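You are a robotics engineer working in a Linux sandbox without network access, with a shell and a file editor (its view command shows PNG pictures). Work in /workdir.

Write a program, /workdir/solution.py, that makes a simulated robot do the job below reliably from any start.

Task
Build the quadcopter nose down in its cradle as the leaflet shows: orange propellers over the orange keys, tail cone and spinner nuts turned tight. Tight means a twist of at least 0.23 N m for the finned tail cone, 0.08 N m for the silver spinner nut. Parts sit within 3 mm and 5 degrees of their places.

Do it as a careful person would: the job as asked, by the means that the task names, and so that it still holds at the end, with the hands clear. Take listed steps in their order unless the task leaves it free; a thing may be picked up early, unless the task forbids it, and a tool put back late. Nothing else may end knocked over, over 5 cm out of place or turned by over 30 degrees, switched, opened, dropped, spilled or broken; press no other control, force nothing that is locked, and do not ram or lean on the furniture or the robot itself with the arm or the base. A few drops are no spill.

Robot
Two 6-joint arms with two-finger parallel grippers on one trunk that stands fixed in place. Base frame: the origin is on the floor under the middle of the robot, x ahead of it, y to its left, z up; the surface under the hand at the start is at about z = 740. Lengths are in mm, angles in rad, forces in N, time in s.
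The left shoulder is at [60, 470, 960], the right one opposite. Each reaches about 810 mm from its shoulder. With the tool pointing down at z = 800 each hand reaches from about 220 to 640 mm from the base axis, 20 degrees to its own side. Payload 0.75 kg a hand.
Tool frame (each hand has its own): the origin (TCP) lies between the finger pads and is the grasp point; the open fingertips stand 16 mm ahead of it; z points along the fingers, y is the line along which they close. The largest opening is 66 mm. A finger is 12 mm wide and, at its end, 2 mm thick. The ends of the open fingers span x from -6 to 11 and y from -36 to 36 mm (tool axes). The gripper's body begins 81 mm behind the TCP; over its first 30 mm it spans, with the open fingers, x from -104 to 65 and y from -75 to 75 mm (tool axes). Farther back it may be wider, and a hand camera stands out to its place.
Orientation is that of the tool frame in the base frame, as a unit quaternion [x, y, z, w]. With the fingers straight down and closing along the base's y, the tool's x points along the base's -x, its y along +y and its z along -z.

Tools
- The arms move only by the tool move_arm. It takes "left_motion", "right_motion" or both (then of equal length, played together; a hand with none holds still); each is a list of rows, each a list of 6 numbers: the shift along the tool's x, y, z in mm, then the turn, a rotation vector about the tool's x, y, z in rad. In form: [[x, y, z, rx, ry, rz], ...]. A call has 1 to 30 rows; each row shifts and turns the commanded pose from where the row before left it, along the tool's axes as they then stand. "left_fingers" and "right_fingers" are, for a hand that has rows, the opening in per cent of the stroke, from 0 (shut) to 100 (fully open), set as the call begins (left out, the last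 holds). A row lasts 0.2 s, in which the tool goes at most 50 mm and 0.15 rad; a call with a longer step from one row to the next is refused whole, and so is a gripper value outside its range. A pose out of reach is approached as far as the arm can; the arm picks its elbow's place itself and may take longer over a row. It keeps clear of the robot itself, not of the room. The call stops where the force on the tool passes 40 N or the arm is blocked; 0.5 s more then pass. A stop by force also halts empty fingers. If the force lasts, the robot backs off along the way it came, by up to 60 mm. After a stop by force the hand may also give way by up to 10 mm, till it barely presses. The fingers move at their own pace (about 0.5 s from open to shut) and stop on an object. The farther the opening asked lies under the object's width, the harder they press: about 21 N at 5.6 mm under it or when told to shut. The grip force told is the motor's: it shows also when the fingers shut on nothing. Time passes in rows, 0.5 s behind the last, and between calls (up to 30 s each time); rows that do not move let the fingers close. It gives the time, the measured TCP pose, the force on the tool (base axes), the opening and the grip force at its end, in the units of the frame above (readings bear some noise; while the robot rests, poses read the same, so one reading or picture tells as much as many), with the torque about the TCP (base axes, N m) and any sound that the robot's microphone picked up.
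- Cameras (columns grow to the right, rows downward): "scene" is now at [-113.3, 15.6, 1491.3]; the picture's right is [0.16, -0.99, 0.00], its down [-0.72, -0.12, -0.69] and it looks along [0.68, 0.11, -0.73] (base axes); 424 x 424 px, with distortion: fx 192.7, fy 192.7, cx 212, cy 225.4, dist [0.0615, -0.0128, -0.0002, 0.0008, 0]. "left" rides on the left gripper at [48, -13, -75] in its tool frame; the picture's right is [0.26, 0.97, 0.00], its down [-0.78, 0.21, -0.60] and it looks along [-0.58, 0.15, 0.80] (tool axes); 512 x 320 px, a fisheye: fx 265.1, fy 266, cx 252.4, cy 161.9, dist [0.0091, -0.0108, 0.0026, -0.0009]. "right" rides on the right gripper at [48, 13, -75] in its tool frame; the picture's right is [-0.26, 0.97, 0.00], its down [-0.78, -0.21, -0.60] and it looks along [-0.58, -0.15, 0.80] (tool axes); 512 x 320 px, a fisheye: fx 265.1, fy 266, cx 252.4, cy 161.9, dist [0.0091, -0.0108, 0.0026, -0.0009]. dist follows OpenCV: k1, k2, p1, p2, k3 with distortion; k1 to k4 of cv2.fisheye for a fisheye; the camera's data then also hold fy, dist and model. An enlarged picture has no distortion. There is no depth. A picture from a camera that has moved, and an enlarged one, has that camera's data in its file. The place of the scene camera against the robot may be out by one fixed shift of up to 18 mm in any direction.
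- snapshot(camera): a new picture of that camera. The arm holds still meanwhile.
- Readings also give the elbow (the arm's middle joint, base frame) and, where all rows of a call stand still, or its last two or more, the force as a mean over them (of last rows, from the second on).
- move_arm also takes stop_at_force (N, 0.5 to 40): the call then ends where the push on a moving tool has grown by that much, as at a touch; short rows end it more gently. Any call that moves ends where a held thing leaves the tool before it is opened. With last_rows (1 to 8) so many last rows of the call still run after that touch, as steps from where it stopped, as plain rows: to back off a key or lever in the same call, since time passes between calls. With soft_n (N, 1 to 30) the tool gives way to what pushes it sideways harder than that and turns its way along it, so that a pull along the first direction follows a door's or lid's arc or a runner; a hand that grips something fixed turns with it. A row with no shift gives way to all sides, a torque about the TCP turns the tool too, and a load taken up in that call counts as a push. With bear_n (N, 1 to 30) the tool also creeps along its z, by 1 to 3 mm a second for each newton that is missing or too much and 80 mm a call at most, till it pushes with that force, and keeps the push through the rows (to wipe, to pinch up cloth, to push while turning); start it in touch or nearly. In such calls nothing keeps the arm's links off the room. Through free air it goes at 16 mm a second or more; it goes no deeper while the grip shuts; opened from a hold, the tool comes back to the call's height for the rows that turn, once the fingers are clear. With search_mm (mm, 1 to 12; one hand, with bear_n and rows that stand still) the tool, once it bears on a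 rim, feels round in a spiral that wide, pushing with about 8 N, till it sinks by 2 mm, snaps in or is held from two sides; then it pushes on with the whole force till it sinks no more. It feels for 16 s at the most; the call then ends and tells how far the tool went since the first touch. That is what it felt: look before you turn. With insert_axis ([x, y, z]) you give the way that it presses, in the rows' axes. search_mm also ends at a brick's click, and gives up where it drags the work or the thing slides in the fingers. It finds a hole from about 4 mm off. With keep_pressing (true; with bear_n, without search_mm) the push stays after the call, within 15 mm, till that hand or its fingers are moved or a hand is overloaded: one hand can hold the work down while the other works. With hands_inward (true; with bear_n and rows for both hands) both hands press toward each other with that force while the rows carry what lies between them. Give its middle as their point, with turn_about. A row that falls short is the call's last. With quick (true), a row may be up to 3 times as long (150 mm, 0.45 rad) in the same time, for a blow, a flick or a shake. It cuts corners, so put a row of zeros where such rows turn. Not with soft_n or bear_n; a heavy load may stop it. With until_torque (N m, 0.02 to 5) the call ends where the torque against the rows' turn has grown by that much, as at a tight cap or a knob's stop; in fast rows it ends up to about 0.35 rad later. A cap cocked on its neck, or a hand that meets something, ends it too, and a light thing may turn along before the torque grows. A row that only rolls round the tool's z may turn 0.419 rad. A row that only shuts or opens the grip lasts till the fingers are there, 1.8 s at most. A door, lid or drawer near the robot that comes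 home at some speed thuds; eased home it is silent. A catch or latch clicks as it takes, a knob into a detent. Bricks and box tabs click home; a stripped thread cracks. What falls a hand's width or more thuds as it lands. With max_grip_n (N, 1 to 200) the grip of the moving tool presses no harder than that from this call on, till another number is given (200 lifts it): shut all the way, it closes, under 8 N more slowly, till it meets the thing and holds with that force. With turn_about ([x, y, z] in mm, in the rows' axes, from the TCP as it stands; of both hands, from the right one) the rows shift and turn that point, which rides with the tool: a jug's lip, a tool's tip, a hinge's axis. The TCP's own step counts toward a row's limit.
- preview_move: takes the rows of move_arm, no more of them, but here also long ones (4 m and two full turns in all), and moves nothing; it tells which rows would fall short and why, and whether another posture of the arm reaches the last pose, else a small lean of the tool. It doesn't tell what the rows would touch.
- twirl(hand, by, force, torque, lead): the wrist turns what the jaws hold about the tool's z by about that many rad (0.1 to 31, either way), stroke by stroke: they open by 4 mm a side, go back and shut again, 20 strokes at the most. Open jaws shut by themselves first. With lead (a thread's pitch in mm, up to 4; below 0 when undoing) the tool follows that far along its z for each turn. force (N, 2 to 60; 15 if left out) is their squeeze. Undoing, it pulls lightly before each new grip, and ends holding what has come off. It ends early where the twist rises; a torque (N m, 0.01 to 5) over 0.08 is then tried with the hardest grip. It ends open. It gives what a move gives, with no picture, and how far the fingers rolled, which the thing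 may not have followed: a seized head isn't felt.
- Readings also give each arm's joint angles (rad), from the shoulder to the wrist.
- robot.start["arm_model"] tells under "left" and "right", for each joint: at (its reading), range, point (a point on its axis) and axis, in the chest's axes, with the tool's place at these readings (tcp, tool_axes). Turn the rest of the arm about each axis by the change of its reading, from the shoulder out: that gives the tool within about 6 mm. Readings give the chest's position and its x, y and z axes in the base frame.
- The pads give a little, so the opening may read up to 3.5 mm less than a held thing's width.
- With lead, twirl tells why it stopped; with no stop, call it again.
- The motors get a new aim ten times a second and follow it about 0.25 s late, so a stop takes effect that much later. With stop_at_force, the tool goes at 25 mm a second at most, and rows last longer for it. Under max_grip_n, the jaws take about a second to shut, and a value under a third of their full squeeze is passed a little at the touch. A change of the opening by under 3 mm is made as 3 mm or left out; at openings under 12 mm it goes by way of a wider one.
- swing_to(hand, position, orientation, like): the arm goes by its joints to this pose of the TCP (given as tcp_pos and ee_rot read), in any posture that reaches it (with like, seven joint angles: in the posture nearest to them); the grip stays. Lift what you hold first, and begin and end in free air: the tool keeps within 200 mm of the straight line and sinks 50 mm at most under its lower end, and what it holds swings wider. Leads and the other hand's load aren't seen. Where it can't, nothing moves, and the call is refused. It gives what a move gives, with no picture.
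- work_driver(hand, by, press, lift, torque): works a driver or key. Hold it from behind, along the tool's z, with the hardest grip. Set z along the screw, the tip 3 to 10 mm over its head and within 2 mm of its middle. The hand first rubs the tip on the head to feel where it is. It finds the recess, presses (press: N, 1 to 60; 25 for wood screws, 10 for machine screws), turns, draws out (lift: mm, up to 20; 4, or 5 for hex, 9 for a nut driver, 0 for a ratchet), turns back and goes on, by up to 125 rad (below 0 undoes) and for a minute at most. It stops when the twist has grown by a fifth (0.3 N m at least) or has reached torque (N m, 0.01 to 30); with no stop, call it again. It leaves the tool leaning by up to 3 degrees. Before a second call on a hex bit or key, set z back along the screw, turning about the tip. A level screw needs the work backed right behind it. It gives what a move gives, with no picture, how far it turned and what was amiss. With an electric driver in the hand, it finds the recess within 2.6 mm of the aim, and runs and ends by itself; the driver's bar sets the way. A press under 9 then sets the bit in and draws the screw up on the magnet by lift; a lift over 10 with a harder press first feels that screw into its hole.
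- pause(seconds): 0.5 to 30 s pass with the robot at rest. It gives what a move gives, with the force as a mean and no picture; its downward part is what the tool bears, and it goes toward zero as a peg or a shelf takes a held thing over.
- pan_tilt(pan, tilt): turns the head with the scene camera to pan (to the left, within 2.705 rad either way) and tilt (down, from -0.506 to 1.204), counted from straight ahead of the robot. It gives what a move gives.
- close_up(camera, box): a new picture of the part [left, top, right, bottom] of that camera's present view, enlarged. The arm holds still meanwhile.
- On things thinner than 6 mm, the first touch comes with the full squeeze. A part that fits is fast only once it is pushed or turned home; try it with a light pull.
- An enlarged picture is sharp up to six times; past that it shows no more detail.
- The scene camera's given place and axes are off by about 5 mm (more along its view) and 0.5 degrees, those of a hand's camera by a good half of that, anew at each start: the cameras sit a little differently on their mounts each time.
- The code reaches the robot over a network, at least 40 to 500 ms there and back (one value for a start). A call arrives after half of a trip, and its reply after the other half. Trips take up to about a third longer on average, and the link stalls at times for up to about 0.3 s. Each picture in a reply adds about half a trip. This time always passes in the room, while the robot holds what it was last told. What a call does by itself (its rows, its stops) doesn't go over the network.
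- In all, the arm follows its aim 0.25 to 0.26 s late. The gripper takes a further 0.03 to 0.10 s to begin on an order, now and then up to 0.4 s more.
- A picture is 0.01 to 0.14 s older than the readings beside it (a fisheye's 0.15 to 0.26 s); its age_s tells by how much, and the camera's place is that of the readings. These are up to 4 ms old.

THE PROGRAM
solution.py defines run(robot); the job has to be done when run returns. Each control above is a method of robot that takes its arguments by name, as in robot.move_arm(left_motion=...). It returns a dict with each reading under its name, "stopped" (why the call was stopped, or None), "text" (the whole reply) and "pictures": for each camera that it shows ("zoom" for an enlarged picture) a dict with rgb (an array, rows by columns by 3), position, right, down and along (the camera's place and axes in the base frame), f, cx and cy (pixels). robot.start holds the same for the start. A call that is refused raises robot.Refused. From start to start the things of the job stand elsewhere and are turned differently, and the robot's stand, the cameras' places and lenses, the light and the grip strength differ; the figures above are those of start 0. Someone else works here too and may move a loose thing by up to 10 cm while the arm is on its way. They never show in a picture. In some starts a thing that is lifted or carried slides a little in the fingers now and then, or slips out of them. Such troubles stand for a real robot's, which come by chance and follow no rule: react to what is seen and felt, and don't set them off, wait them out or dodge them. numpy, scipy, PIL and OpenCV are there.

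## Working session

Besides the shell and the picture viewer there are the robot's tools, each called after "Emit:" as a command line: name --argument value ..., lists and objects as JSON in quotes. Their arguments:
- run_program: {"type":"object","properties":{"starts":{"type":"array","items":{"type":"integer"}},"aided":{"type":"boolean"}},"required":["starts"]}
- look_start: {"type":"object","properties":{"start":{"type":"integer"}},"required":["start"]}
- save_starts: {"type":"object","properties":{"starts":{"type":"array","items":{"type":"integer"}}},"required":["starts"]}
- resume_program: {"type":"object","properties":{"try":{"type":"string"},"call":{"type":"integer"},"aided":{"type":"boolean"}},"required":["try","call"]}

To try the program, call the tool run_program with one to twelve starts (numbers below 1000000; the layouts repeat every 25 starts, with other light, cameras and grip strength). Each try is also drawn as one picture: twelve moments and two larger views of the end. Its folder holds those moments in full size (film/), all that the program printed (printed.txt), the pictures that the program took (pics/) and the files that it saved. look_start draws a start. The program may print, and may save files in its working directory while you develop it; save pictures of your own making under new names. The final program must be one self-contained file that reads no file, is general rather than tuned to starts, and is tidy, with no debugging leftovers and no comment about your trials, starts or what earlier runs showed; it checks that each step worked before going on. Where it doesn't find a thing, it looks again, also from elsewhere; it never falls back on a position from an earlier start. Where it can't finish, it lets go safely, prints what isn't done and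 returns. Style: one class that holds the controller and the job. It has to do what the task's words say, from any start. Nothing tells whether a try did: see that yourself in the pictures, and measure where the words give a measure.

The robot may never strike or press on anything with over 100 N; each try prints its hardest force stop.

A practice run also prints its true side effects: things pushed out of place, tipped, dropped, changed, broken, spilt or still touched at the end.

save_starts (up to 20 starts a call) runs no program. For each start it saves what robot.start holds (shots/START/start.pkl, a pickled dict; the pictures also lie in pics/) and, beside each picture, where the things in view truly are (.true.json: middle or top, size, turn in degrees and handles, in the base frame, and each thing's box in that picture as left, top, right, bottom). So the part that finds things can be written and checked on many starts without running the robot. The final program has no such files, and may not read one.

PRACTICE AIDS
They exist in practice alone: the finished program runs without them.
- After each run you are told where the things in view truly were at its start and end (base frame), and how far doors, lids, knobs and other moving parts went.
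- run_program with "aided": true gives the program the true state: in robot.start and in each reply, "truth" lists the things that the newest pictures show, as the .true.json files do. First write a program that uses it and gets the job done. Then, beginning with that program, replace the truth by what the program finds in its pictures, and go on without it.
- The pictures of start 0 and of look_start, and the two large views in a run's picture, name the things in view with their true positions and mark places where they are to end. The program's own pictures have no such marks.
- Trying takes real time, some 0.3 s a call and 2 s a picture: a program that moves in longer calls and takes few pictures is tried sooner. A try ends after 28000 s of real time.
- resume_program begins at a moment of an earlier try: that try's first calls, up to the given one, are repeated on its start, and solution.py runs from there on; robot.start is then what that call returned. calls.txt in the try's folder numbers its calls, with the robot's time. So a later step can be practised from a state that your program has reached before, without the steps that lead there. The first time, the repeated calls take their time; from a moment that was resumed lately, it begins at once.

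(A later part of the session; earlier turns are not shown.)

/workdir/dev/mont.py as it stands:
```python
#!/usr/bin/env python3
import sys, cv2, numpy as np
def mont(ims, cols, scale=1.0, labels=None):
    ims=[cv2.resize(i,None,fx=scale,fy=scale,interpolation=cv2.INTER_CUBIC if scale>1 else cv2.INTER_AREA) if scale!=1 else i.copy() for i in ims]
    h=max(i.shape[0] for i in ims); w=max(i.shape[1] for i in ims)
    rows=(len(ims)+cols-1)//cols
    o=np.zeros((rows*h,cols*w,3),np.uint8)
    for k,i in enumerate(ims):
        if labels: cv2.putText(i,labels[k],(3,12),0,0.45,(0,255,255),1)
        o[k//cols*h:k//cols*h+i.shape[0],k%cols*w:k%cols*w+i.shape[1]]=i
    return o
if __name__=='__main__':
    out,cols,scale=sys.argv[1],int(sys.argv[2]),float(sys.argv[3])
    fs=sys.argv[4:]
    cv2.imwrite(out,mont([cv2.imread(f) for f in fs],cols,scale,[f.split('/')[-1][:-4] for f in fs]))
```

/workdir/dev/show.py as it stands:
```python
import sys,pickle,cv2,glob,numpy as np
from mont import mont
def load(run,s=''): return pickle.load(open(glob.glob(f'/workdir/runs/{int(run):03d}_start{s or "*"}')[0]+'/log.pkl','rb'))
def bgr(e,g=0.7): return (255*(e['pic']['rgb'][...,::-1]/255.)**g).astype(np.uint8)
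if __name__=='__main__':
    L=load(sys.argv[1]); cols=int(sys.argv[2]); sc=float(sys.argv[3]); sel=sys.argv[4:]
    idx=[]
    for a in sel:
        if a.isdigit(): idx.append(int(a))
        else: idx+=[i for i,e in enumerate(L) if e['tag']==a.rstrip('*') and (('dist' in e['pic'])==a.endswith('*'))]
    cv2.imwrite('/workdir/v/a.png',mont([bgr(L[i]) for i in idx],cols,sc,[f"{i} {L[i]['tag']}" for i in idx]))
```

```bash
cd /workdir; cat src/_head.py src/a_geometry.py src/b_shapes.py
```

```text
import functools
import itertools
from types import SimpleNamespace

import cv2
import numpy as np
from scipy.spatial import ConvexHull
from scipy.spatial.transform import Rotation

COLOURS = (None, "dark", "black", "cream", "steel", "orange", "white", "green", "blue", "gold", "tray")
# ---------------------------------------------------------------- poses

X, Y, Z = np.eye(3)


def about(axis, angle):
    """The rotation matrix, or matrices, about the axis numbered 0, 1 or 2."""
    R = np.zeros(np.shape(angle) + (3, 3))
    i, j = (axis + 1) % 3, (axis + 2) % 3
    R[..., axis, axis] = 1
    R[..., i, i] = R[..., j, j] = np.cos(angle)
    R[..., j, i] = np.sin(angle)
    R[..., i, j] = -R[..., j, i]
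    return R


rx, ry, rz = (functools.partial(about, axis) for axis in range(3))


def pose(R=np.eye(3), p=(0, 0, 0)):
    T = np.zeros(np.broadcast_shapes(np.shape(R)[:-2], np.shape(p)[:-1]) + (4, 4))
    T[..., :3, :3], T[..., :3, 3], T[..., 3, 3] = R, p, 1
    return T


def shift(x, y, z):
    return pose(p=(x, y, z))


def inv(T):
    R = T[..., :3, :3].swapaxes(-1, -2)
    return pose(R, -(R @ T[..., :3, 3:])[..., 0])


def apply(T, points):
    points = np.asarray(points, float)
    return points @ T[..., :3, :3].swapaxes(-1, -2) + (T[..., :3, 3] if points.ndim == 1 else T[..., None, :3, 3])


def unit(v):
    v = np.asarray(v, float)
    return v / np.maximum(np.linalg.norm(v, axis=-1, keepdims=True), 1e-12)


def wrap(a, period=2 * np.pi):
    return (a + period / 2) % period - period / 2


def skew(v):
    return np.array([[0, -v[2], v[1]], [v[2], 0, -v[0]], [-v[1], v[0], 0]])


def rexp(v):
    return cv2.Rodrigues(np.array(v, float))[0]


def rlog(R):
    v = np.array([R[2, 1] - R[1, 2], R[0, 2] - R[2, 0], R[1, 0] - R[0, 1]]) / 2
    s, c = np.sqrt(v @ v), (np.trace(R) - 1) / 2
    if c < -0.99:
        return Rotation.from_matrix(R).as_rotvec()
    return v * (np.arctan2(s, c) / s) if s > 1e-9 else v


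def step(v):
    """The pose of a shift v[:3] and a rotation vector v[3:]."""
    return pose(rexp(v[3:]), v[:3])


def gap(A, B):
    """The step that leads from pose A to pose B, in A's axes."""
    D = inv(A) @ B
    return np.r_[D[:3, 3], rlog(D[:3, :3])]


def adjoint(T):
    """Takes a small step in T's axes to the same step in the axes that T is given in."""
    R = T[:3, :3]
    A = np.zeros((6, 6))
    A[:3, :3] = A[3:, 3:] = R
    A[:3, 3:] = skew(T[:3, 3]) @ R
    return A


def aim(p, z, x_hint):
    """The pose at p with its z along z and its x as near to x_hint as may be."""
    z = unit(z)
    x = unit(np.asarray(x_hint, float) - z * np.dot(x_hint, z))
    return pose(np.c_[x, skew(z) @ x, z], p)


def spread(mm, degrees):
    """The covariance of a pose from its standard deviations (one or three of each)."""
    return np.diag(np.r_[np.broadcast_to(mm, 3), np.radians(np.broadcast_to(degrees, 3))] ** 2)


# ---------------------------------------------------------------- the arms

HANDS = ("left", "right")
SIDE = {"left": -1, "right": 1}
OTHER = {"left": "right", "right": "left"}
UPPER_ARM, FOREARM, WRIST_TO_TCP = np.array([60.0, 0, 300]), 300.0, 199.75
LOWEST = np.array([-1.3, -1.2, 0.42, -2.9, 0.2, -2.93])     # joint limits, with the wrist always bent one way
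HIGHEST = np.array([2.0, 1.19, 2.95, 2.9, 2.1, 2.93])
STROKE = 66.0


def shoulder(hand):
    return np.array([60.0, -470.0 * SIDE[hand], 960.0])


def chain(hand, q):
    """The tool's pose, and a point on each joint's axis with its direction, for joint angles (..., 6)."""
    q, s = np.moveaxis(np.asarray(q, float), -1, 0), SIDE[hand]
    R1 = rz(s * q[0])
    R3 = R1 @ ry(q[1] + q[2] - np.pi / 2)
    R4 = R3 @ rx(s * q[3])
    R6 = R4 @ ry(q[4]) @ rx(s * q[5])
    elbow = shoulder(hand) + R1 @ ry(q[1]) @ UPPER_ARM
    wrist = elbow + R3[..., 0] * FOREARM
    base = shoulder(hand) + 0 * elbow
    return (pose(R6 @ ry(np.pi / 2), wrist + R6[..., 0] * WRIST_TO_TCP),
            np.stack([base, base, elbow, wrist, wrist, wrist], -2),
            np.stack([s * R1[..., 2], R1[..., 1], R1[..., 1], s * R3[..., 0], R4[..., 1], s * R6[..., 0]], -2))


def forward(hand, q):
    return chain(hand, q)[0]


def jacobian(hand, q, point):
    """How a point that rides with the tool shifts, and how the tool turns, with each joint (base axes)."""
    _, points, axes = chain(hand, q)
    return np.r_[np.cross(axes, point - points).T, axes.T]


def inverse(hand, T):
    """The joint angles for tool poses (..., 4, 4). Out of reach, the elbow's angle is below its limit."""
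    s, upper = SIDE[hand], np.linalg.norm(UPPER_ARM)
    w = T[..., :3, 3] - T[..., :3, 2] * WRIST_TO_TCP - shoulder(hand)
    d = np.linalg.norm(w, axis=-1)
    pan, rise = np.arctan2(w[..., 1], w[..., 0]), np.arcsin(w[..., 2] / d)
    lean = np.arctan2(UPPER_ARM[2], UPPER_ARM[0]) - rise \
        - np.arccos(np.clip((upper ** 2 + d ** 2 - FOREARM ** 2) / (2 * upper * d), -1, 1))
    dip = np.arccos(np.clip((FOREARM ** 2 + d ** 2 - upper ** 2) / (2 * FOREARM * d), -1, 1)) - rise
    M = (rz(pan) @ ry(dip)).swapaxes(-1, -2) @ T[..., :3, :3] @ ry(-np.pi / 2)
    return np.stack([s * pan, lean, dip + np.pi / 2 - lean, s * np.arctan2(M[..., 1, 0], -M[..., 2, 0]),
                     np.arccos(np.clip(M[..., 0, 0], -1, 1)), s * np.arctan2(M[..., 0, 1], M[..., 0, 2])], -1)


def weight_torques(hand, q):
    """The torque of the arm's own weight on each joint, in N m."""
    T, points, axes = chain(hand, q)
    masses = ((0.8, 0.35 * points[1] + 0.65 * points[2], 1), (0.75, 0.45 * points[2] + 0.55 * points[3], 2),
              (0.85, apply(T, (-8, 0, -123)), 5))
    return np.array([sum(np.cross(p - points[j], -Z) @ axes[j] * kg * 9.81e-3 for kg, p, last in masses if last >= j)
                     for j in range(6)])
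# ---------------------------------------------------------------- shapes, made of convex solids and drawn lines

def box(x, y, z):
    """The corners of a box; each side is (from, to), or a half width."""
    sides = [(-s, s) if np.isscalar(s) else s for s in (x, y, z)]
    return np.array(list(itertools.product(*sides)), float)


def circle(r, z, n=32, phase=0.0):
    a = phase + np.arange(n) * 2 * np.pi / n
    return np.c_[r * np.cos(a), r * np.sin(a), np.full(n, float(z))]


def lathe(profile, n=32, at=(0, 0, 0)):
    return np.vstack([circle(r, z, n) for r, z in profile]) + at


def turned(points, angle):
    return np.asarray(points, float) @ rz(angle).T


def solid(points, colour, crease=35, drawn=True):
    """The convex hull of the points. Edges that bend by over `crease` degrees show from any side."""
    return SimpleNamespace(points=np.asarray(points, float), colour=colour, crease=crease, drawn=drawn)


def outline(points, normal, colour=None, closed=True):
    """A line on a surface that faces `normal`. If closed, it runs anticlockwise round a patch of that colour."""
    return SimpleNamespace(points=np.asarray(points, float), normal=np.asarray(normal, float), colour=colour,
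                           closed=closed)


def make_shape(solids, lines=(), pitch=1.0):
    """Samples the edges of the solids and the lines every `pitch` mm."""
    hulls, edges, count = [], [], 0
    for k, s in enumerate(solids):
        hull = ConvexHull(s.points)
        planes = hull.equations[np.unique(hull.equations.round(4) + 0.0, axis=0, return_index=True)[1]]
        middle = (s.points.min(0) + s.points.max(0)) / 2
        hulls.append(SimpleNamespace(normals=planes[:, :3], offsets=planes[:, 3], middle=middle, points=s.points,
                                     faces=hull.simplices, colour=s.colour, low=s.points.min(0), high=s.points.max(0),
                                     radius=np.linalg.norm(s.points - middle, axis=1).max()))
        for f, c in itertools.product(range(len(hull.simplices) * s.drawn), range(3)):
            g = hull.neighbors[f, c]
            n1, n2 = hull.equations[f, :3], hull.equations[g, :3]
            if f < g and n1 @ n2 < 1 - 1e-6:
                i, j = hull.simplices[f, c - 1], hull.simplices[f, c - 2]
                edges.append((count + i, count + j, k, n1 @ n2 < np.cos(np.radians(s.crease)),
                              COLOURS.index(s.colour), *n1, *n2))
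        count += len(s.points)
    for line in lines:
        n = len(line.points)
        for i in range(n if line.closed else n - 1):
            edges.append((count + i, count + (i + 1) % n, -1, True, COLOURS.index(line.colour),
                          *line.normal, *line.normal))
        count += n
    corners = np.vstack([s.points for s in (*solids, *lines)])
    edges = np.array(edges, float).reshape(-1, 11)
    ends = edges[:, :2].astype(int)
    length = np.linalg.norm(corners[ends[:, 1]] - corners[ends[:, 0]], axis=1)
    n = np.maximum(1, np.round(length / pitch)).astype(int)
    e = np.repeat(np.arange(len(n)), n)
    share = (np.arange(len(e)) - (np.cumsum(n) - n)[e] + 0.5) / n[e]
    a, b = corners[ends[e, 0]], corners[ends[e, 1]]
    points = a + (b - a) * share[:, None]
    keep = np.ones(len(e), bool)
    for k, hull in enumerate(hulls):
        near = np.flatnonzero((np.linalg.norm(points - hull.middle, axis=1) < hull.radius + 0.1)
                              & (edges[e, 2] != k) & (edges[e, 2] >= 0))
        keep[near[(points[near] @ hull.normals.T + hull.offsets).max(1) < 0.02]] = False
    e = e[keep]
    middle = (corners.min(0) + corners.max(0)) / 2
    return SimpleNamespace(hulls=hulls, corners=corners, middle=middle,
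                           radius=np.linalg.norm(corners - middle, axis=1).max(),
                           points=points[keep], tangents=unit(b - a)[keep], lengths=(length / n)[e],
                           ends=ends[e], share=share[keep], flat=edges[e, 2] < 0, sharp=edges[e, 3] > 0,
                           colours=edges[e, 4].astype(int), n1=edges[e, 5:8], n2=edges[e, 8:11])


def hidden(points, eye, shape, margin):
    """Which of the points the shape, grown by `margin`, hides from the eye (all in the shape's axes)."""
    out = np.zeros(len(points), bool)
    rays = eye - points
    length2 = (rays ** 2).sum(1)

    def passing(middle, radius):
        t = np.clip(((middle - points) * rays).sum(1) / length2, 0, 1)
        return ((points + rays * t[:, None] - middle) ** 2).sum(1) < (radius + abs(margin)) ** 2

    if not passing(shape.middle, shape.radius).any():
        return out
    for hull in shape.hulls:
        i = np.flatnonzero(passing(hull.middle, hull.radius) & ~out)
        if len(i):
            a = points[i] @ hull.normals.T + hull.offsets - margin
            slope = rays[i] @ hull.normals.T
            t = -a / np.where(np.abs(slope) < 1e-9, 1e-9, slope)
            enter = np.where(slope <= -1e-9, t, 0).max(1).clip(0)
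            out[i] = enter < np.where(slope > -1e-9, t, 1).min(1).clip(max=1)
    return out


def skin(shape, pitch):
    """Points about `pitch` mm apart all over the shape's solids."""
    points = []
    for hull in shape.hulls:
        for corners in hull.points[hull.faces]:
            n = int(np.linalg.norm(corners - np.roll(corners, 1, 0), axis=1).max() / pitch * 1.5) + 1
            i, j = np.triu_indices(n + 1)
            points.append(np.c_[i, j - i, n - j] @ corners / n)
    points = np.vstack([*(hull.points for hull in shape.hulls), *points])
    return points[np.unique(np.floor(points / pitch), axis=0, return_index=True)[1]]


def distances(shape, points, reach):
    """A lower bound of how far the points lie outside the shape (below 0: inside), up to `reach`."""
    out = np.full(len(points), float(reach))
    for hull in shape.hulls:
        i = np.flatnonzero(((points > hull.low - reach) & (points < hull.high + reach)).all(1))
        for part in np.array_split(i, 1 + len(i) // 4000):
            to_box = np.linalg.norm(np.maximum(hull.low - points[part], points[part] - hull.high).clip(0), axis=1)
            d = (points[part] @ hull.normals.T + hull.offsets).max(1)
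            out[part] = np.minimum(out[part], np.where(d > 0, np.maximum(d, to_box), d))
    return out
```

```bash
cd /workdir; cat src/d_vision.py; cat dev/models.py dev/params.json dev/shapefit.py dev/core.py
```

```text
# ---------------------------------------------------------------- fitting shapes to the edges in a picture

BINS = 8


def make_picture(data):
    """An enlarged (hence pinhole) picture, in tones that make the grain about even."""
    tone = np.sqrt(data["rgb"].astype(np.float32) + 4)
    grey = tone.mean(2)
    tone = np.dstack([grey, 0.6 * (tone[..., 0] - tone[..., 2]), 0.9 * (tone[..., 1] - grey)])
    smooth = cv2.GaussianBlur(tone, (0, 0), 1.0)
    grain = np.median(np.linalg.norm(smooth[::3, 2::3][:, :100] - smooth[::3, :-2:3][:, :100], axis=2)) / 2
    return SimpleNamespace(rgb=data["rgb"], tone=tone, smooth=smooth, grain=max(grain, 0.012), f=data["f"],
                           centre=np.array([data["cx"], data["cy"]]) - 0.5, size=np.array(grey.shape[::-1]),
                           told=pose(np.c_[data["right"], data["down"], data["along"]], data["position"]), maps={})


def project(picture, points):
    """Pixels of points given in the camera's axes."""
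    return picture.centre + picture.f * points[..., :2] / np.maximum(points[..., 2:], 1e-3)


def edge_maps(picture, level):
    """For each of BINS directions, how near each pixel is to an edge of that direction; it reaches 2 ** level px."""
    if "ridges" not in picture.maps:
        gx = cv2.Sobel(picture.smooth, cv2.CV_32F, 1, 0, scale=1 / 8)
        gy = cv2.Sobel(picture.smooth, cv2.CV_32F, 0, 1, scale=1 / 8)
        xx, yy, xy = (cv2.blur(cv2.transform(a * b, np.ones((1, 3))), (3, 3)) for a, b in ((gx, gx), (gy, gy), (gx, gy)))
        power = np.hypot(xx - yy, 2 * xy)
        angle = np.arctan2(2 * xy, xx - yy) / 2
        rows, cols = np.indices(power.shape, dtype=np.float32)
        peak = np.ones(power.shape, bool)
        for sign in (1, -1):
            peak &= power >= cv2.remap(power, cols + sign * np.cos(angle), rows + sign * np.sin(angle), cv2.INTER_LINEAR)
        strength = peak * power / (power + (3.5 * picture.grain) ** 2)
        turns = angle * (BINS / np.pi)
        picture.maps["ridges"] = [(strength * np.clip(1.6 - 1.3 * np.abs(wrap(turns - k, BINS)), 0, 1)).astype(np.float32)
                                  for k in range(BINS)]
    if level not in picture.maps:
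        cell = 2 ** max(level - 1, 0)
        maps = []
        for ridge in picture.maps["ridges"]:
            pooled = cv2.dilate(ridge, np.ones((cell, cell), np.uint8), anchor=(0, 0))[::cell, ::cell]
            maps.append(cv2.GaussianBlur(cv2.dilate(pooled, np.ones((3, 3), np.uint8)), (0, 0), 1.0 if level else 0.7))
        maps = np.array(maps)
        maps -= cv2.blur(maps.mean(0), (9, 9)) * 0.7
        picture.maps[level] = (np.pad(maps, ((0, 0), (1, 1), (1, 1))), cell)
    return picture.maps[level]


def edge_score(picture, level, pixels, bins):
    """The mean match of edge samples at these pixels (..., samples, 2) with the picture's edges."""
    maps, cell = edge_maps(picture, level)
    u = np.clip((pixels[..., 0] + 0.5) / cell + 1, 0, maps.shape[2] - 1).astype(np.int32)
    v = np.clip((pixels[..., 1] + 0.5) / cell + 1, 0, maps.shape[1] - 1).astype(np.int32)
    return maps[bins, v, u].mean(-1)


def visible_edges(picture, shape, T, others=(), count=400, border=3):
    """Up to `count` samples of the edges that show when the shape stands at T in the camera's axes.

    `others` are the (shape, pose, margin) of what may stand in front of it."""
    R, eye = T[:3, :3], inv(T)[:3, 3]
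    rays = eye - shape.points
    f1, f2 = (rays * shape.n1).sum(1), (rays * shape.n2).sum(1)
    rim = f1 * f2 < 0
    i = np.flatnonzero(rim | shape.sharp & (np.minimum(f1, f2) > 0.12 * np.linalg.norm(eye - shape.middle)))
    points = apply(T, shape.points[i])
    pixels = project(picture, points)
    inside = (points[:, 2] > 15) & (pixels > border).all(1) & (pixels < picture.size - 1 - border).all(1)
    i, points, pixels = i[inside], points[inside], pixels[inside]
    along = project(picture, points + shape.tangents[i] @ R.T * 0.1) - pixels
    run = np.cumsum(np.linalg.norm(along, axis=1) * 10 * shape.lengths[i])
    if len(i):
        pick = np.unique(np.floor(run / max(3.0, run[-1] / (1.6 * count))), return_index=True)[1]
        i, points, pixels, along = i[pick], points[pick], pixels[pick], along[pick]
    seen = ~hidden(shape.points[i] + 0.5 * unit(rays[i]), eye, shape, -0.03)
    for other, U, margin in others:
        V = inv(U)
        seen[seen] = ~hidden(apply(V, points[seen] - (2 * margin + 0.5) * unit(points[seen])), V[:3, 3], other, margin)
    j = np.flatnonzero(seen)
    if len(j) > count:
        j = j[np.linspace(0, len(j) - 1, count).astype(int)]
    i, points, pixels = i[j], points[j], pixels[j]
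    normals = unit(along[j])[:, ::-1] * (1, -1)
    outward = project(picture, points + np.where((f1[i] < 0)[:, None], shape.n1[i], shape.n2[i]) @ R.T * 0.1) - pixels
    normals *= np.where(rim[i] & ((outward * normals).sum(1) < 0), -1, 1)[:, None]
    bins = np.round(np.arctan2(normals[:, 1], normals[:, 0]) * BINS / np.pi).astype(int) % BINS
    return SimpleNamespace(index=i, points=shape.points[i], pixels=pixels, normals=normals, bins=bins, rim=rim[i])


def pixel_slopes(picture, T, points):
    """How the pixels of the shape's points follow a small step of its pose T: (points, 2, 6)."""
    c = apply(T, points)
    A = (T[:2, :3] - (c[:, :2] / c[:, 2:])[:, :, None] * T[2, :3]) * (picture.f / c[:, 2])[:, None, None]
    return np.concatenate([A, np.cross(points[:, None], A)], axis=2)


def edge_peaks(picture, edges, reach):
    """The edges that the picture has across each sample, within `reach` px: their offsets and strengths."""
    s = np.arange(-reach - 2, reach + 2.1, 0.5, dtype=np.float32)
    across = edges.pixels[:, None] + s[:, None] * edges.normals[:, None]
    along = edges.normals[:, None, ::-1] * (1, -1)
    profile = sum(cv2.remap(picture.tone, (across + k * along).astype(np.float32), None, cv2.INTER_LINEAR,
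                            borderMode=cv2.BORDER_REPLICATE) for k in (-2.4, -1.2, 0, 1.2, 2.4)) / 5
    kernel = np.array([[-1, -3, -4, -3, 0, 3, 4, 3, 1]], np.float32) / 24
    slope = np.linalg.norm(cv2.filter2D(profile, -1, kernel, borderType=cv2.BORDER_REPLICATE), axis=2)
    a, b, c = slope[:, 3:-5], slope[:, 4:-4], slope[:, 5:-3]
    offsets = s[4:-4] + 0.25 * (a - c) / np.minimum(a + c - 2 * b, -1e-9)
    power = np.maximum(b - picture.grain, 0) ** 2
    rival = cv2.dilate(b, np.ones((1, 13), np.uint8))
    return offsets, ((b > a) & (b >= c)) * power / (power + (2.5 * picture.grain) ** 2) * (b / (rival + 1e-9)) ** 0.5


def match_peaks(offsets, strengths, expected, width):
    """For each sample, the offset of the edge that best fits the expected one, and how well (0 to 1)."""
    fit = strengths * np.exp(-0.5 * np.minimum(((offsets - expected[:, None]) / width) ** 2, 50))
    best = fit.argmax(1)
    rows = np.arange(len(best))
    return np.where(fit[rows, best] > 1e-6, offsets[rows, best], expected), fit[rows, best]


def search_pose(picture, shape, T, cov, others, rng, draws=1500):
    """The best pose by drawing many from the prior and then ever nearer to the best of them."""
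    edges = visible_edges(picture, shape, T, others, count=130, border=-20)
    if len(edges.index) < 12:
        return T
    root = np.linalg.cholesky(cov + 1e-12 * np.eye(6))
    slopes = pixel_slopes(picture, T, edges.points) @ root
    across = np.einsum("ni,nij->nj", edges.normals, slopes)
    power, axes = np.linalg.eigh(across.T @ across / len(across))
    power = np.sqrt(power.clip(1e-9))
    if power[-1] < 1.0:
        return T
    flat = (slopes @ axes).reshape(-1, 6).T.astype(np.float32)
    level = int(np.clip(np.round(np.log2(power[-1] / 2)), 0, 4))
    u = rng.normal(size=(2 * draws, 6)) * np.where(power > 0.7 * 2 ** level, 1.3, 0.5)
    u[0] = 0
    for level in [*range(level, 0, -1), 1, 0, 0]:
        pixels = edges.pixels.astype(np.float32) + (u.astype(np.float32) @ flat).reshape(len(u), -1, 2)
        score = edge_score(picture, level, pixels, edges.bins) - 0.004 * (u ** 2).sum(1)
        best = u[np.argsort(-score)[:draws // 40]]
        u = np.repeat(best, 40, axis=0)
        u += rng.normal(size=u.shape) * np.minimum(0.45 * 2 ** level / power, 0.5) * rng.uniform(0.2, 1.2, (len(u), 1))
        u[::40] = best
    return T @ step(root @ axes @ best[0])


def fit_pose(picture, shape, prior, cov, others=(), start=None):
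    """Fits the shape's pose in the camera's axes to the picture, from a prior pose and its covariance.

    Gives the pose, the picture's own information about it (matrix and vector), and the share of the edges that
    were found; or None where too little of the shape shows."""
    T = prior if start is None else start
    stiffness = np.linalg.inv(cov + 1e-12 * np.eye(6))
    for widths in ((3.0, 2.5, 2.0, 1.5), (1.5, 1.2, 1.0), (1.0, 0.9, 0.9)):
        edges = visible_edges(picture, shape, T, others)
        if len(edges.index) < 12:
            return None
        J = np.einsum("ni,nij->nj", edges.normals, pixel_slopes(picture, T, edges.points))
        offsets, strengths = edge_peaks(picture, edges, int(2.5 * widths[0]) + 1)
        pull = stiffness @ gap(T, prior)
        v = np.zeros(6)
        for width in widths:
            found, fit = match_peaks(offsets, strengths, J @ v, width)
            weight = fit / width ** 2 * 0.5
            H, g = J.T @ (J * weight[:, None]), J.T @ (weight * found)
            v = np.linalg.solve(H + stiffness, g + pull)
        T = T @ step(v)
    fit = match_peaks(offsets, strengths, J @ v, 1.2)[1]
    return SimpleNamespace(pose=T, information=H, pull=g - H @ v, quality=fit.mean(), count=len(fit), edges=edges,
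                           fits=fit)
from core import *
import json,os
P={}
P['cradle']=dict(pw=65,pl=65,ph=8,top=110,bot=72,ro=37.5,ri=29,rc=31,zc=105,a0=0.10,px=24,py=24,pr=4,pad=14,padh=10,t0=42,t1=56,tw=8,sx=57,sy=57,sr=4)
def cradle(p):
    S=[solid(box(p['pw'],p['pl'],(0,p['ph'])),'steel'),solid(lathe([(p['pad'],p['ph']),(p['pad'],p['padh'])]),'black')]
    Ln=[]
    A=np.linspace(p['a0'],np.pi-p['a0'],9)
    prof=[(p['ri'],p['bot']),(p['ro'],p['bot']),(p['ro'],p['top']),(p['rc'],p['top']),(p['ri'],p['zc'])]
    for h in (0,np.pi):
        for a,b in zip(A,A[1:]):
            S.append(solid([(r*np.cos(t+h),r*np.sin(t+h),z) for t in (a,b) for r,z in prof],'cream'))
        Ln.append(outline(turned([(p['t0'],-p['tw'],p['ph']),(p['t1'],0,p['ph']),(p['t0'],p['tw'],p['ph'])],h),Z,'orange'))
    for i,j in itertools.product((1,-1),(1,-1)):
        S.append(solid(lathe([(p['pr'],p['ph']),(p['pr'],p['bot'])],16,(i*p['px'],j*p['py'],0)),'steel'))
        Ln.append(outline(circle(p['sr'],p['ph']+.3,16)+(i*p['sx'],j*p['sy'],0),Z,'black'))
    return S,Ln
if os.path.exists('/workdir/dev/params.json'):
    for k,v in json.load(open('/workdir/dev/params.json')).items():
        if k in P: P[k].update({a:b for a,b in v.items() if a in P[k]})
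def save_params(): json.dump({k:{a:round(float(b),3) for a,b in v.items()} for k,v in P.items()},open('/workdir/dev/params.json','w'))
def build(n,p=None,pitch=1.0): return make_shape(*globals()[n](p or P[n]),pitch=pitch)
def corners(n,p):
    S,Ln=globals()[n](p); return np.vstack([s.points for s in (*S,*Ln)])
{"cradle": {"pw": 65.0, "pl": 65.367, "ph": 8.594, "top": 112.478, "bot": 71.933, "ro": 37.358, "ri": 28.818, "rc": 30.817, "zc": 109.426, "a0": 0.111, "px": 25.93, "py": 21.859, "pr": 4.138, "pad": 16.477, "padh": 10.715, "t0": 42.39, "t1": 56.739, "tw": 8.076, "sx": 57.657, "sy": 57.598, "sr": 4.144}}from models import *
from show import load,bgr,mont
np.set_printoptions(precision=2,suppress=True,linewidth=170)
rng=np.random.default_rng(0)
def overlay(pic,items,scale=1.0,crop=None):
    im=(255*(pic.rgb[...,::-1]/255.)**0.65).astype(np.uint8)
    im=cv2.resize(im,None,fx=scale,fy=scale,interpolation=cv2.INTER_CUBIC)
    for shape,T,*o in items:
        e=visible_edges(pic,shape,T,o[0] if o else (),count=900)
        if not len(e.index): continue
        f=match_peaks(*edge_peaks(pic,e,3),np.zeros(len(e.index)),1.2)[1]
        for (u,v),k in zip((e.pixels+.5)*scale,f):
            im[int(v):int(v)+2-(scale<1),int(u):int(u)+2-(scale<1)]=(0,255,0) if k>0.35 else (0,0,255)
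    return im
def locate(pic,shape,T,cov,others=(),n=2):
    best=None
    for k in range(n):
        U=search_pose(pic,shape,T,cov,others,rng); U=search_pose(pic,shape,U,cov/9,others,rng)
        f=fit_pose(pic,shape,T,cov,others,U)
        if f and (best is None or f.quality>best.quality): best=f
    return best
def refine(name,views,fixed=(),widths=(6,4,3,2,2,1.5,1.5,1,1,1),prior=3.0,verbose=True):
    """views: list of [pic, T, others]; fits the params of one model and all poses"""
    p=P[name]; keys=[k for k in p if k not in fixed]; n=len(keys)
    sc=np.array([0.02 if k[0]=='a' and k[1:].isdigit() else 1 for k in keys]); p0=np.array([p[k] for k in keys],float)
    for w in widths:
        sh=build(name); V=corners(name,p)
        dV=np.array([(corners(name,{**p,k:p[k]+1e-4})-V)/1e-4 for k in keys])
        H=np.zeros((n+6*len(views),)*2); g=np.zeros(len(H)); Q=[]
        for vi,(pic,T,*o) in enumerate(views):
            e=visible_edges(pic,sh,T,o[0] if o else (),count=1200)
            ix=np.r_[np.arange(n),n+6*vi+np.arange(6)]; H[ix[n:],ix[n:]]+=np.r_[[1/25]*3,[100]*3]
            if len(e.index)<10: Q.append(0); continue
            Jp=np.einsum('ni,nij->nj',e.normals,pixel_slopes(pic,T,e.points))
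            en,s=sh.ends[e.index],sh.share[e.index][None,:,None]
            dP=dV[:,en[:,0]]*(1-s)+dV[:,en[:,1]]*s
            J=np.c_[np.einsum('knj,nj->nk',dP,Jp[:,:3]),Jp]
            found,fit=match_peaks(*edge_peaks(pic,e,int(2.5*w)+1),np.zeros(len(J)),w)
            wt=fit/w**2; Q.append(fit.mean())
            H[np.ix_(ix,ix)]+=J.T@(J*wt[:,None]); g[ix]+=J.T@(wt*found)
        H[np.arange(n),np.arange(n)]+=1/(prior*sc)**2+1/sc**2; g[:n]+=(p0-[p[k] for k in keys])/(prior*sc)**2
        d=np.linalg.solve(H,g)
        for k,x in zip(keys,d): p[k]+=x
        for vi,v in enumerate(views): v[1]=v[1]@step(d[n+6*vi:n+6*vi+6])
    sd=np.sqrt(np.diag(np.linalg.inv(H)))[:n]
    if verbose: print(name,' '.join(f"{k}={p[k]:.2f}"+('?' if s>0.3 else '') for k,s in zip(keys,sd))); print('Q',np.array(Q))
    return Q
def put(ims,cols,scale=1,labels=None): cv2.imwrite('/workdir/v/a.png',mont(ims,cols,scale,labels))
import glob as _g
for _f in ['/workdir/src/_head.py']+sorted(_g.glob('/workdir/src/[a-z]_*.py')):
    exec(compile(open(_f).read(),_f,'exec'),globals())
```

```bash
cd /workdir; cat dev/kin.py dev/bot.py dev/show.py; cat solution.py
```

```text
import numpy as np, cv2
from scipy.spatial.transform import Rotation as Rot
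SIDE={'left':-1,'right':1}
LO=np.array([-3.05,-1.815,0.035,-3.05,-1.83,-3.05]); HI=np.array([3.05,1.22,3.1,3.05,2.199,3.05])
def rx(a): c,s=np.cos(a),np.sin(a); return np.array([[1,0,0],[0,c,-s],[0,s,c]])
def ry(a): c,s=np.cos(a),np.sin(a); return np.array([[c,0,s],[0,1,0],[-s,0,c]])
def rz(a): c,s=np.cos(a),np.sin(a); return np.array([[c,-s,0],[s,c,0],[0,0,1]])
def pose(R=None,p=(0,0,0)):
    T=np.eye(4)
    if R is not None: T[:3,:3]=R
    T[:3,3]=p; return T
def inv(T): return pose(T[:3,:3].T,-T[:3,:3].T@T[:3,3])
def rexp(v): return cv2.Rodrigues(np.asarray(v,float))[0]
def rlog(R): return Rot.from_matrix(R).as_rotvec()
def unit(v): v=np.asarray(v,float); return v/np.linalg.norm(v)
TOOL=199.75
def fk(hand,q,full=False):
    s=SIDE[hand]; S=np.array([60,-470*s,960.])
    R1=rz(s*q[0]); R2=R1@ry(q[1]); E=S+R2@[60,0,300]
    R3=R2@ry(q[2]-np.pi/2); W=E+R3[:,0]*300
    R4=R3@rx(s*q[3]); R6=R4@ry(q[4])@rx(s*q[5])
    T=pose(R6@ry(np.pi/2),W+R6[:,0]*TOOL)
    if full: return T,np.array([S,S,E,W,W,W]),np.array([s*R1[:,2],R1[:,1],R1[:,1],s*R3[:,0],R4[:,1],s*R6[:,0]])
    return T
def wrap(a): return (a+np.pi)%(2*np.pi)-np.pi
def ik(hand,T):
    s=SIDE[hand]; S=np.array([60,-470*s,960.])
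    W=T[:3,3]-T[:3,2]*TOOL-S; a1=np.arctan2(W[1],W[0]); r=np.hypot(W[0],W[1]); d=np.linalg.norm(W); L1=np.hypot(60,300)
    if d>L1+299.5: return []
    A=np.arccos((L1**2+d*d-300**2)/(2*L1*d)); B=np.arccos((300**2+d*d-L1**2)/(600*d)); el=np.arctan2(W[2],r)
    q2=np.arctan2(300,60)-el-A; q3=B-el+np.pi/2-q2
    M=(rz(a1)@ry(q2+q3-np.pi/2)).T@T[:3,:3]@ry(-np.pi/2)
    q5=np.arccos(np.clip(M[0,0],-1,1)); a4=np.arctan2(M[1,0],-M[2,0]); a6=np.arctan2(M[0,1],M[0,2])
    out=[]
    for q in ([s*a1,q2,q3,s*a4,q5,s*a6],[s*a1,q2,q3,wrap(s*a4+np.pi),-q5,wrap(s*a6+np.pi)]):
        q=np.array(q)
        if (q>LO).all() and (q<HI).all(): out.append(q)
    return out
def aim(p,z,xhint):
    z=unit(z); x=unit(np.asarray(xhint,float)-z*np.dot(xhint,z)); return pose(np.c_[x,np.cross(z,x),z],p)
def mount(hand):
    s=SIDE[hand]; t=np.radians(36.6); u=np.radians(14.9)*s
    r=np.array([-np.sin(u),np.cos(u),0]); a=np.array([-np.sin(t)*np.cos(u),-np.sin(t)*np.sin(u),np.cos(t)])
    return pose(np.c_[r,np.cross(a,r),a],[48.3,12.6*s,-74.5])
import numpy as np, pickle, cv2
from kin import *
class Bot:
    def __init__(s,robot):
        s.r=robot; s.last=robot.start; s.log=[]
        s.cmd={h:s.T(h) for h in SIDE}; s.pic0=robot.start.get('pictures')
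        s.fish=dict(f=265.1,fy=266.0,cx=252.4,cy=161.9,dist=np.array([0.0091,-0.0108,0.0026,-0.0009]))
    def T(s,h): return pose(Rot.from_quat(s.last[h+'_ee_rot']).as_matrix(),s.last[h+'_tcp_pos'])
    def q(s,h): return np.array(s.last[h+'_joint angles'])[[0,1,3,4,5,6]]
    def call(s,name,**k):
        r=getattr(s.r,name)(**k)
        if 'time' in r: s.last=r
        if r['stopped']: print('STOP',name,r['stopped'])
        return r
    def rows(s,h,T,v=30,w=0.1):
        A=s.cmd[h]; dp=T[:3,3]-A[:3,3]; dr=rlog(A[:3,:3].T@T[:3,:3])
        n=int(max(1,np.ceil(np.linalg.norm(dp)/v),np.ceil(np.linalg.norm(dr)/w)))
        return [[*((A[:3,:3]@rexp(dr*i/n)).T@dp/n),*(dr/n)] for i in range(n)]
    def go(s,h,T,v=30,w=0.1,fingers=None,**k):
        rows=s.rows(h,T,v,w)
        if fingers is not None: k[h+'_fingers']=fingers
        for i in range(0,len(rows),30):
            r=s.call('move_arm',**{h+'_motion':[list(map(float,x)) for x in rows[i:i+30]]},**k)
            if r['stopped']: s.cmd[h]=s.T(h); return r
        s.cmd[h]=T.copy(); return r
    def swing(s,h,q):
        T=fk(h,q); r=s.call('swing_to',hand=h,position=T[:3,3].tolist(),orientation=Rot.from_matrix(T[:3,:3]).as_quat().tolist(),like=[*q[:2],0,*q[2:]])
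        s.cmd[h]=T; return r
    def keep(s,tag,cam,r):
        p=list(r['pictures'].values())[0]
        s.log.append(dict(tag=tag,cam=cam,pic=p,read={k:v for k,v in s.last.items() if k not in('pictures','text','truth','arm_model')},cmd=dict(s.cmd),truth=r.get('truth')))
        return p
    def snap(s,cam,tag=''): return s.keep(tag,cam,s.r.snapshot(camera=cam))
    def zoom(s,cam,uv,half,tag=''):
        W,H=(424,424) if cam=='scene' else (512,320)
        u=np.clip(uv[0],half,W-half); v=np.clip(uv[1],min(half,H/2),max(H-half,H/2))
        return s.keep(tag,cam,s.r.close_up(camera=cam,box=[int(u-half),int(max(0,v-half)),int(u+half),int(min(H,v+half))]))
    def uv(s,h,P):
        c=inv(s.T(h)@mount(h))@np.r_[P,1]; r=np.hypot(c[0],c[1]); th=np.arctan2(r,c[2])
        return 252.4+265.1*th*c[0]/r,161.9+266*th*c[1]/r
    def save(s): pickle.dump(s.log,open('log.pkl','wb'))
def lookpose(h,P,az,el,d,up=0.0):
    """tool pose whose camera sees P from azimuth az, elevation el, distance d, 'up' rad above the picture's middle"""
    v=-np.array([np.cos(az)*np.cos(el),np.sin(az)*np.cos(el),np.sin(el)])
    best=None
    for roll in np.radians(np.arange(-180,180,15)):
        C=aim(np.array(P)-v*d,v,[np.sin(az),-np.cos(az),0])@pose(rz(roll)@rx(-up))
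        T=C@inv(mount(h))
        for q in ik(h,T):
            low=min((T@np.array([x,y,z,1]))[2] for x,y,z in [(0,36,16),(0,-36,16),(-104,75,-81),(-104,-75,-81),(65,75,-81),(65,-75,-81)])
            c=abs(q[3])+0.3*abs(q[5])+(q[4]<0.3)*3+max(0,900-low)*0.03
            if best is None or c<best[0]: best=(c,T,q,low)
    return best
def jac(h,q):
    T,P,A=fk(h,q,True); return np.r_[np.cross(A,T[:3,3]-P).T,A.T]
def qfine(b,h):
    q=b.q(h); T=b.T(h); C=pose(np.array(b.last['chest axes']).T,np.array(b.last['chest position']))@pose(p=[0,0,-960])
    T=inv(C)@T; F=fk(h,q); J=jac(h,q); e=np.r_[T[:3,3]-F[:3,3],rlog(T[:3,:3]@F[:3,:3].T)]
    w=np.r_[[1/.1]*3,[1/.0007]*3]**2
    return q+np.linalg.solve(J.T@(J*w[:,None])+np.eye(6)/.0008**2,J.T@(w*e))
def jrows(b,seq,**k):
    for h,cs in seq.items():
        rows=[]
        for c in cs:
            T=fk(h,c); D=inv(b.cmd[h])@T; rows.append([*map(float,D[:3,3]),*map(float,rlog(D[:3,:3]))]); b.cmd[h]=T
        k[h+'_motion']=rows
    return b.call('move_arm',**k)
import sys,pickle,cv2,glob,numpy as np
from mont import mont
def load(run,s=''): return pickle.load(open(glob.glob(f'/workdir/runs/{int(run):03d}_start{s or "*"}')[0]+'/log.pkl','rb'))
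def bgr(e,g=0.7): return (255*(e['pic']['rgb'][...,::-1]/255.)**g).astype(np.uint8)
if __name__=='__main__':
    L=load(sys.argv[1]); cols=int(sys.argv[2]); sc=float(sys.argv[3]); sel=sys.argv[4:]
    idx=[]
    for a in sel:
        if a.isdigit(): idx.append(int(a))
        else: idx+=[i for i,e in enumerate(L) if e['tag']==a.rstrip('*') and (('dist' in e['pic'])==a.endswith('*'))]
    cv2.imwrite('/workdir/v/a.png',mont([bgr(L[i]) for i in idx],cols,sc,[f"{i} {L[i]['tag']}" for i in idx]))
import sys,os; print('numpy' in sys.modules, os.environ.get('OPENBLAS_NUM_THREADS'),os.environ.get('OMP_NUM_THREADS')); sys.path.insert(0,'/workdir/dev')
from bot import *
np.set_printoptions(precision=1,suppress=True,linewidth=200)
def run(robot):
    b=Bot(robot); rng=np.random.default_rng(1)
    c0={'left':ik('left',aim([400,200,1020],[0.1,-0.1,-1],[-1,0,0]))[0],'right':ik('right',aim([560,-150,1020],[0.6,0.4,-1],[-1,0,0]))[0]}
    print(c0)
    for h in c0: b.swing(h,c0[h])
    def play(seq,tag):
        jrows(b,{h:[c0[h]+np.array(s)/1000 for s in seq] for h in c0})
        print(tag,*[1000*(qfine(b,h)-c0[h]) for h in c0])
    o=np.ones(6); sg=np.array([1,1,-1,1,1,1.])
    A=np.array([10,18,18,10,8,10])*sg
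    G=np.array([0,19,10,0,4,0.])
    def raw(rows,tag,n=8):
        Q=[];P=[]
        for i in range(n):
            b.call('move_arm',left_motion=rows,right_motion=rows)
            Q.append(np.r_[1000*(qfine(b,'left')-c0['left']),1000*(qfine(b,'right')-c0['right'])]); P.append(np.r_[b.T('left')[:3,3],b.T('right')[:3,3]])
        print(tag,'sd',np.sqrt((np.diff(Q,axis=0)**2).mean(0)/2),np.sqrt((np.diff(P,axis=0)**2).mean(0)/2))
    def ob(v): return [list(map(float,v)),[-float(x) for x in v]]
    raw(ob([0]*6),'zero')
    for a in (0.01,0.3,2,6): raw(ob([a,0,0,0,0,0]),f'x {a}')
    for a in (2,6,20): raw(ob([0,0,a,0,0,0]),f'z {a}')
    for a in (0.0001,0.001,0.005,0.02): raw(ob([0,0,0,a,0,0]),f'rx {a}')
    for a in (0.005,0.05): raw(ob([0,0,0,0,0,a]),f'rz {a}')
    raw([[0,0,-4,0,0,0]]*5+[[0,0,2,0,0,0]]*10,'z slow 2')
    raw([[0,0,-4,0,0,0]]*5+[[0,0,1,0,0,0]]*20,'z slow 1')
    raw([[0,0,-10,0,0,0]]*2+[[0,0,5,0,0,0]]*4,'z 5')
```

View /workdir/start0/pics/000_scene.png

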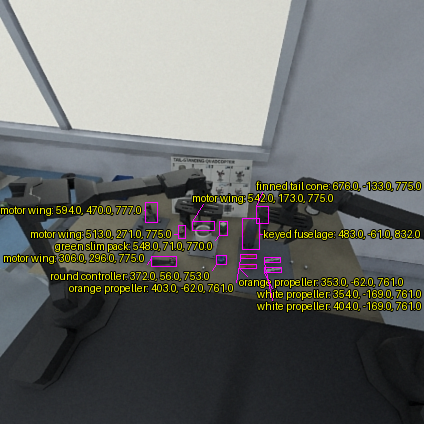

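```bash
cd /workdir; cat dev/cal2.py dev/mont.py; python3 - <<'E'
import sys; sys.path.insert(0,'dev')
from show import *
for r in (3,4,5):
    L=load(r); print(r,[(i,e['tag'],e['cam'][0],'F' if 'dist' in e['pic'] else 'Z') for i,e in enumerate(L)])
E
ls shots/0 shots/0/*; cat shots/0/pics/*scene.true.json | head -c 5000
```

```text
from shapefit import *
import kin,pickle
D=pickle.load(open('cal1.pkl','rb'))
def grav(h,q):
    T,Pj,A=kin.fk(h,q,True)
    ms=[(0.8,Pj[1]+(Pj[2]-Pj[1])*0.65,1),(0.75,Pj[2]+(Pj[3]-Pj[2])*0.55,2),(0.75,Pj[3]+T[:3,2]*75,5),(0.1,Pj[3]+T[:3,2]*90-T[:3,0]*70,5)]
    return np.array([sum(np.cross(p-Pj[j],[0,0,-9.81*m])@A[j] for m,p,k in ms if k>=j) for j in range(6)])/1000
def prep(r,h):
    q=np.array(r['read'][h+'_joint angles'])[[0,1,3,4,5,6]]
    T,Pj,A=kin.fk(h,q,True)
    C=r['told']; Ci=inv(C)
    J=np.array([np.r_[Ci[:3,:3]@np.cross(A[j],C[:3,3]-Pj[j]),Ci[:3,:3]@A[j]] for j in range(6)]).T
    return q,J,grav(h,q)
def fit(s,h,feat,verbose=True):
    W,rows=D[s]; rows=[r for r in rows if r['h']==h]
    pre=[prep(r,h) for r in rows]
    n=feat(*pre[0][::2],rows[0],h).shape[1]; x=np.zeros(12+n)
    Mt=inv(kin.mount(h))
    def res(x):
        out=[]
        for r,(q,J,tau) in zip(rows,pre):
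            dq=feat(q,tau,r,h)@x[12:]
            T0=kin.fk(h,q); C=kin.fk(h,q+dq)@inv(T0)@r['told']@step(x[6:12])
            Ct=W@step(x[:6])@inv(r['rel'])
            out.append(gap(C@Mt,Ct@Mt))
        return np.array(out)
    from scipy.optimize import least_squares
    wt=np.r_[[1]*3,[200]*3]
    pr=np.r_[[.05]*3,[100]*3,[.2]*3,[50]*3,[3]*n]
    o=least_squares(lambda x:np.r_[(res(x)*wt).ravel(),x*pr],x,max_nfev=8); x=o.x; R=res(x)*[1,1,1,57.3,57.3,57.3]
    if verbose: print(s,h,'rms',R.std(0),'W',x[:3],'mount',x[6:9],np.degrees(x[9:12]),'\n   ',np.degrees(x[12:]))
    return x,R,pre,rows
f0=lambda q,t,r,h:np.eye(6)
f1=lambda q,t,r,h:np.c_[np.eye(6),np.diag(t)[:,1:]]
if __name__=='__main__':
  for s in D:
    for h in ('left','right'):
        fit(s,h,f0); x,R,pre,rows=fit(s,h,f1)
  print(np.c_[R,[p[2] for p in pre]][:32])
#!/usr/bin/env python3
import sys, cv2, numpy as np
def mont(ims, cols, scale=1.0, labels=None):
    ims=[cv2.resize(i,None,fx=scale,fy=scale,interpolation=cv2.INTER_CUBIC if scale>1 else cv2.INTER_AREA) if scale!=1 else i.copy() for i in ims]
    h=max(i.shape[0] for i in ims); w=max(i.shape[1] for i in ims)
    rows=(len(ims)+cols-1)//cols
    o=np.zeros((rows*h,cols*w,3),np.uint8)
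    for k,i in enumerate(ims):
        if labels: cv2.putText(i,labels[k],(3,12),0,0.45,(0,255,255),1)
        o[k//cols*h:k//cols*h+i.shape[0],k%cols*w:k%cols*w+i.shape[1]]=i
    return o
if __name__=='__main__':
    out,cols,scale=sys.argv[1],int(sys.argv[2]),float(sys.argv[3])
    fs=sys.argv[4:]
    cv2.imwrite(out,mont([cv2.imread(f) for f in fs],cols,scale,[f.split('/')[-1][:-4] for f in fs]))
shots/0/start.pkl

shots/0:
pics
start.pkl

shots/0/pics:
000_left.json
000_left.png
000_left.true.json
000_right.json
000_right.png
000_right.true.json
000_scene.json
000_scene.png
000_scene.true.json
{"time_s": 0.0, "things": [{"name": "keyed fuselage", "centre": [483.0, -61.0, 832.0], "size": [66.0, 56.0, 172.0], "yaw": -90.0, "tilt": 180, "foot_top_z": [746.0, 918.0], "box": [242, 218, 259, 249]}, {"name": "green slim pack", "centre": [548.0, 71.0, 770.0], "size": [30.0, 30.0, 61.0], "yaw": 57.0, "tilt": 0, "foot_top_z": [740.0, 801.0], "box": [219, 221, 227, 235]}, {"name": "round controller", "centre": [372.0, 56.0, 753.0], "size": [46.0, 46.0, 26.0], "yaw": -172.0, "tilt": 0, "foot_top_z": [740.0, 766.0], "box": [216, 255, 226, 264]}, {"name": "motor wing", "centre": [306.0, 296.0, 775.0], "size": [102.0, 29.0, 82.0], "yaw": -82.0, "tilt": 9, "foot_top_z": [726.0, 823.0], "box": [151, 256, 176, 266]}, {"name": "orange propeller", "centre": [353.0, -62.0, 761.0], "size": [76.0, 14.0, 7.0], "yaw": -70.0, "tilt": 0, "foot_top_z": [758.0, 765.0], "box": [239, 264, 256, 268]}, {"name": "motor wing", "centre": [594.0, 470.0, 777.0], "size": [102.0, 29.0, 82.0], "yaw": 45.0, "tilt": 13, "foot_top_z": [726.0, 828.0], "box": [145, 202, 157, 222]}, {"name": "white propeller", "centre": [354.0, -169.0, 761.0], "size": [76.0, 14.0, 7.0], "yaw": -70.0, "tilt": 0, "foot_top_z": [758.0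, 765.0], "box": [264, 267, 281, 272]}, {"name": "motor wing", "centre": [513.0, 271.0, 775.0], "size": [102.0, 29.0, 82.0], "yaw": -178.0, "tilt": 9, "foot_top_z": [726.0, 823.0], "box": [178, 225, 185, 238]}, {"name": "orange propeller", "centre": [403.0, -62.0, 761.0], "size": [76.0, 14.0, 7.0], "yaw": -70.0, "tilt": 0, "foot_top_z": [758.0, 765.0], "box": [240, 254, 256, 258]}, {"name": "motor wing", "centre": [542.0, 173.0, 775.0], "size": [102.0, 29.0, 82.0], "yaw": 101.0, "tilt": 9, "foot_top_z": [726.0, 823.0], "box": [192, 221, 214, 230]}, {"name": "white propeller", "centre": [404.0, -169.0, 761.0], "size": [76.0, 14.0, 7.0], "yaw": -70.0, "tilt": 0, "foot_top_z": [758.0, 765.0], "box": [264, 257, 280, 262]}, {"name": "finned tail cone", "centre": [676.0, -133.0, 775.0], "size": [88.0, 88.0, 70.0], "yaw": -110.0, "tilt": 0, "foot_top_z": [740.0, 810.0], "box": [256, 206, 268, 223]}, {"name": "silver spinner nut", "centre": [599.0, -335.0, 749.0], "size": [16.0, 16.0, 18.0], "yaw": -121.0, "tilt": 0, "foot_top_z": [740.0, 758.0]}, {"name": "silver spinner nut", "centre": [319.0, 125.0, 749.0], "size": [16.0, 16.0, 18.0], "yaw": -112.0, "tilt": 0, "foot_top_z": [740.0, 758.0]}, {"name": "silver spinner nut", "centre": [400.0, -314.0, 749.0], "size": [16.0, 16.0, 18.0], "yaw": 31.0, "tilt": 0, "foot_top_z": [740.0, 758.0]}, {"name": "silver spinner nut", "centre": [413.0, -254.0, 755.0], "size": [16.0, 16.0, 18.0], "yaw": -63.0, "tilt": 0, "foot_top_z": [746.0, 764.0]}]}Traceback (most recent call last):
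  File "<stdin>", line 4, in <module>
  File "/workdir/dev/show.py", line 3, in load
    def load(run,s=''): return pickle.load(open(glob.glob(f'/workdir/runs/{int(run):03d}_start{s or "*"}')[0]+'/log.pkl','rb'))
                                           ~~~~^^^^^^^^^^^^^^^^^^^^^^^^^^^^^^^^^^^^^^^^^^^^^^^^^^^^^^^^^^^^^^^^^^^^^^^^^^^^^^^
FileNotFoundError: [Errno 2] No such file or directory: '/workdir/runs/003_start0/log.pkl'
```

```bash
cd /workdir; ls runs/003_start0 runs/003_start0/pics | head -60; python3 - <<'E'
import sys; sys.path.insert(0,'dev')
from show import *
for r in (4,5):
    L=load(r); print(r,' '.join(f"{i}:{e['tag']}:{e['cam'][0]}{'F' if 'dist' in e['pic'] else 'Z'}" for i,e in enumerate(L)))
E
```

```text
runs/003_start0:
calls.txt
film
film.png
pics
printed.txt
solution.py

runs/003_start0/pics:
000_left.json
000_left.png
000_right.json
000_right.png
000_scene.json
000_scene.png
004_scene.json
004_scene.png
005_zoom.json
005_zoom.png
006_zoom.json
006_zoom.png
007_zoom.json
007_zoom.png
008_zoom.json
008_zoom.png
009_zoom.json
009_zoom.png
010_zoom.json
010_zoom.png
011_zoom.json
011_zoom.png
012_zoom.json
012_zoom.png
013_zoom.json
013_zoom.png
014_zoom.json
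014_zoom.png
015_zoom.json
015_zoom.png
016_zoom.json
016_zoom.png
017_zoom.json
017_zoom.png
018_zoom.json
018_zoom.png
021_zoom.json
021_zoom.png
023_zoom.json
023_zoom.png
024_zoom.json
024_zoom.png
025_zoom.json
025_zoom.png
026_zoom.json
026_zoom.png
027_zoom.json
027_zoom.png
028_zoom.json
028_zoom.png
029_zoom.json
4 0:cradle:lF 1:cradle:lZ 2:cradle:lF 3:cradle:lZ 4:cradle:lF 5:cradle:lZ 6:cradle:lF 7:cradle:lZ 8:cradle:lF 9:cradle:lZ 10:cradle:lF 11:cradle:lZ 12:cradle:lF 13:cradle:lZ 14:wing:lF 15:wing:lZ 16:wing:lF 17:wing:lZ 18:wing:lF 19:wing:lZ 20:wing:lF 21:wing:lZ 22:wing:lF 23:wing:lZ 24:ctrl:lF 25:ctrl:lZ 26:nut:lF 27:nut:lZ 28:fus:rF 29:fus:rZ 30:fus:rF 31:fus:rZ 32:fus:rF 33:fus:rZ 34:fus:rF 35:fus:rZ 36:fus:rF 37:fus:rZ 38:fus:rF 39:fus:rZ 40:cone:rF 41:cone:rZ 42:cone:rF 43:cone:rZ 44:cone:rF 45:cone:rZ 46:pack:rF 47:pack:rZ 48:pack:rF 49:pack:rZ
5 0:fing:lF 1:fing:lZ 2:fing:lF 3:fing:lZ 4:fing:lF 5:fing:lZ 6:fing:lF 7:fing:lZ 8:fing:rF 9:fing:rZ 10:fing:rF 11:fing:rZ 12:fing:rF 13:fing:rZ 14:fing:rF 15:fing:rZ 16:s:sF 17:s:sF 18:grip:sZ 19:s:sF 20:grip:sZ 21:s:sF 22:grip:sZ 23:s:sF 24:grip:sZ 25:s:sF 26:grip:sZ 27:s:sF 28:grip:sZ 29:rim:lF 30:rim:lF
```

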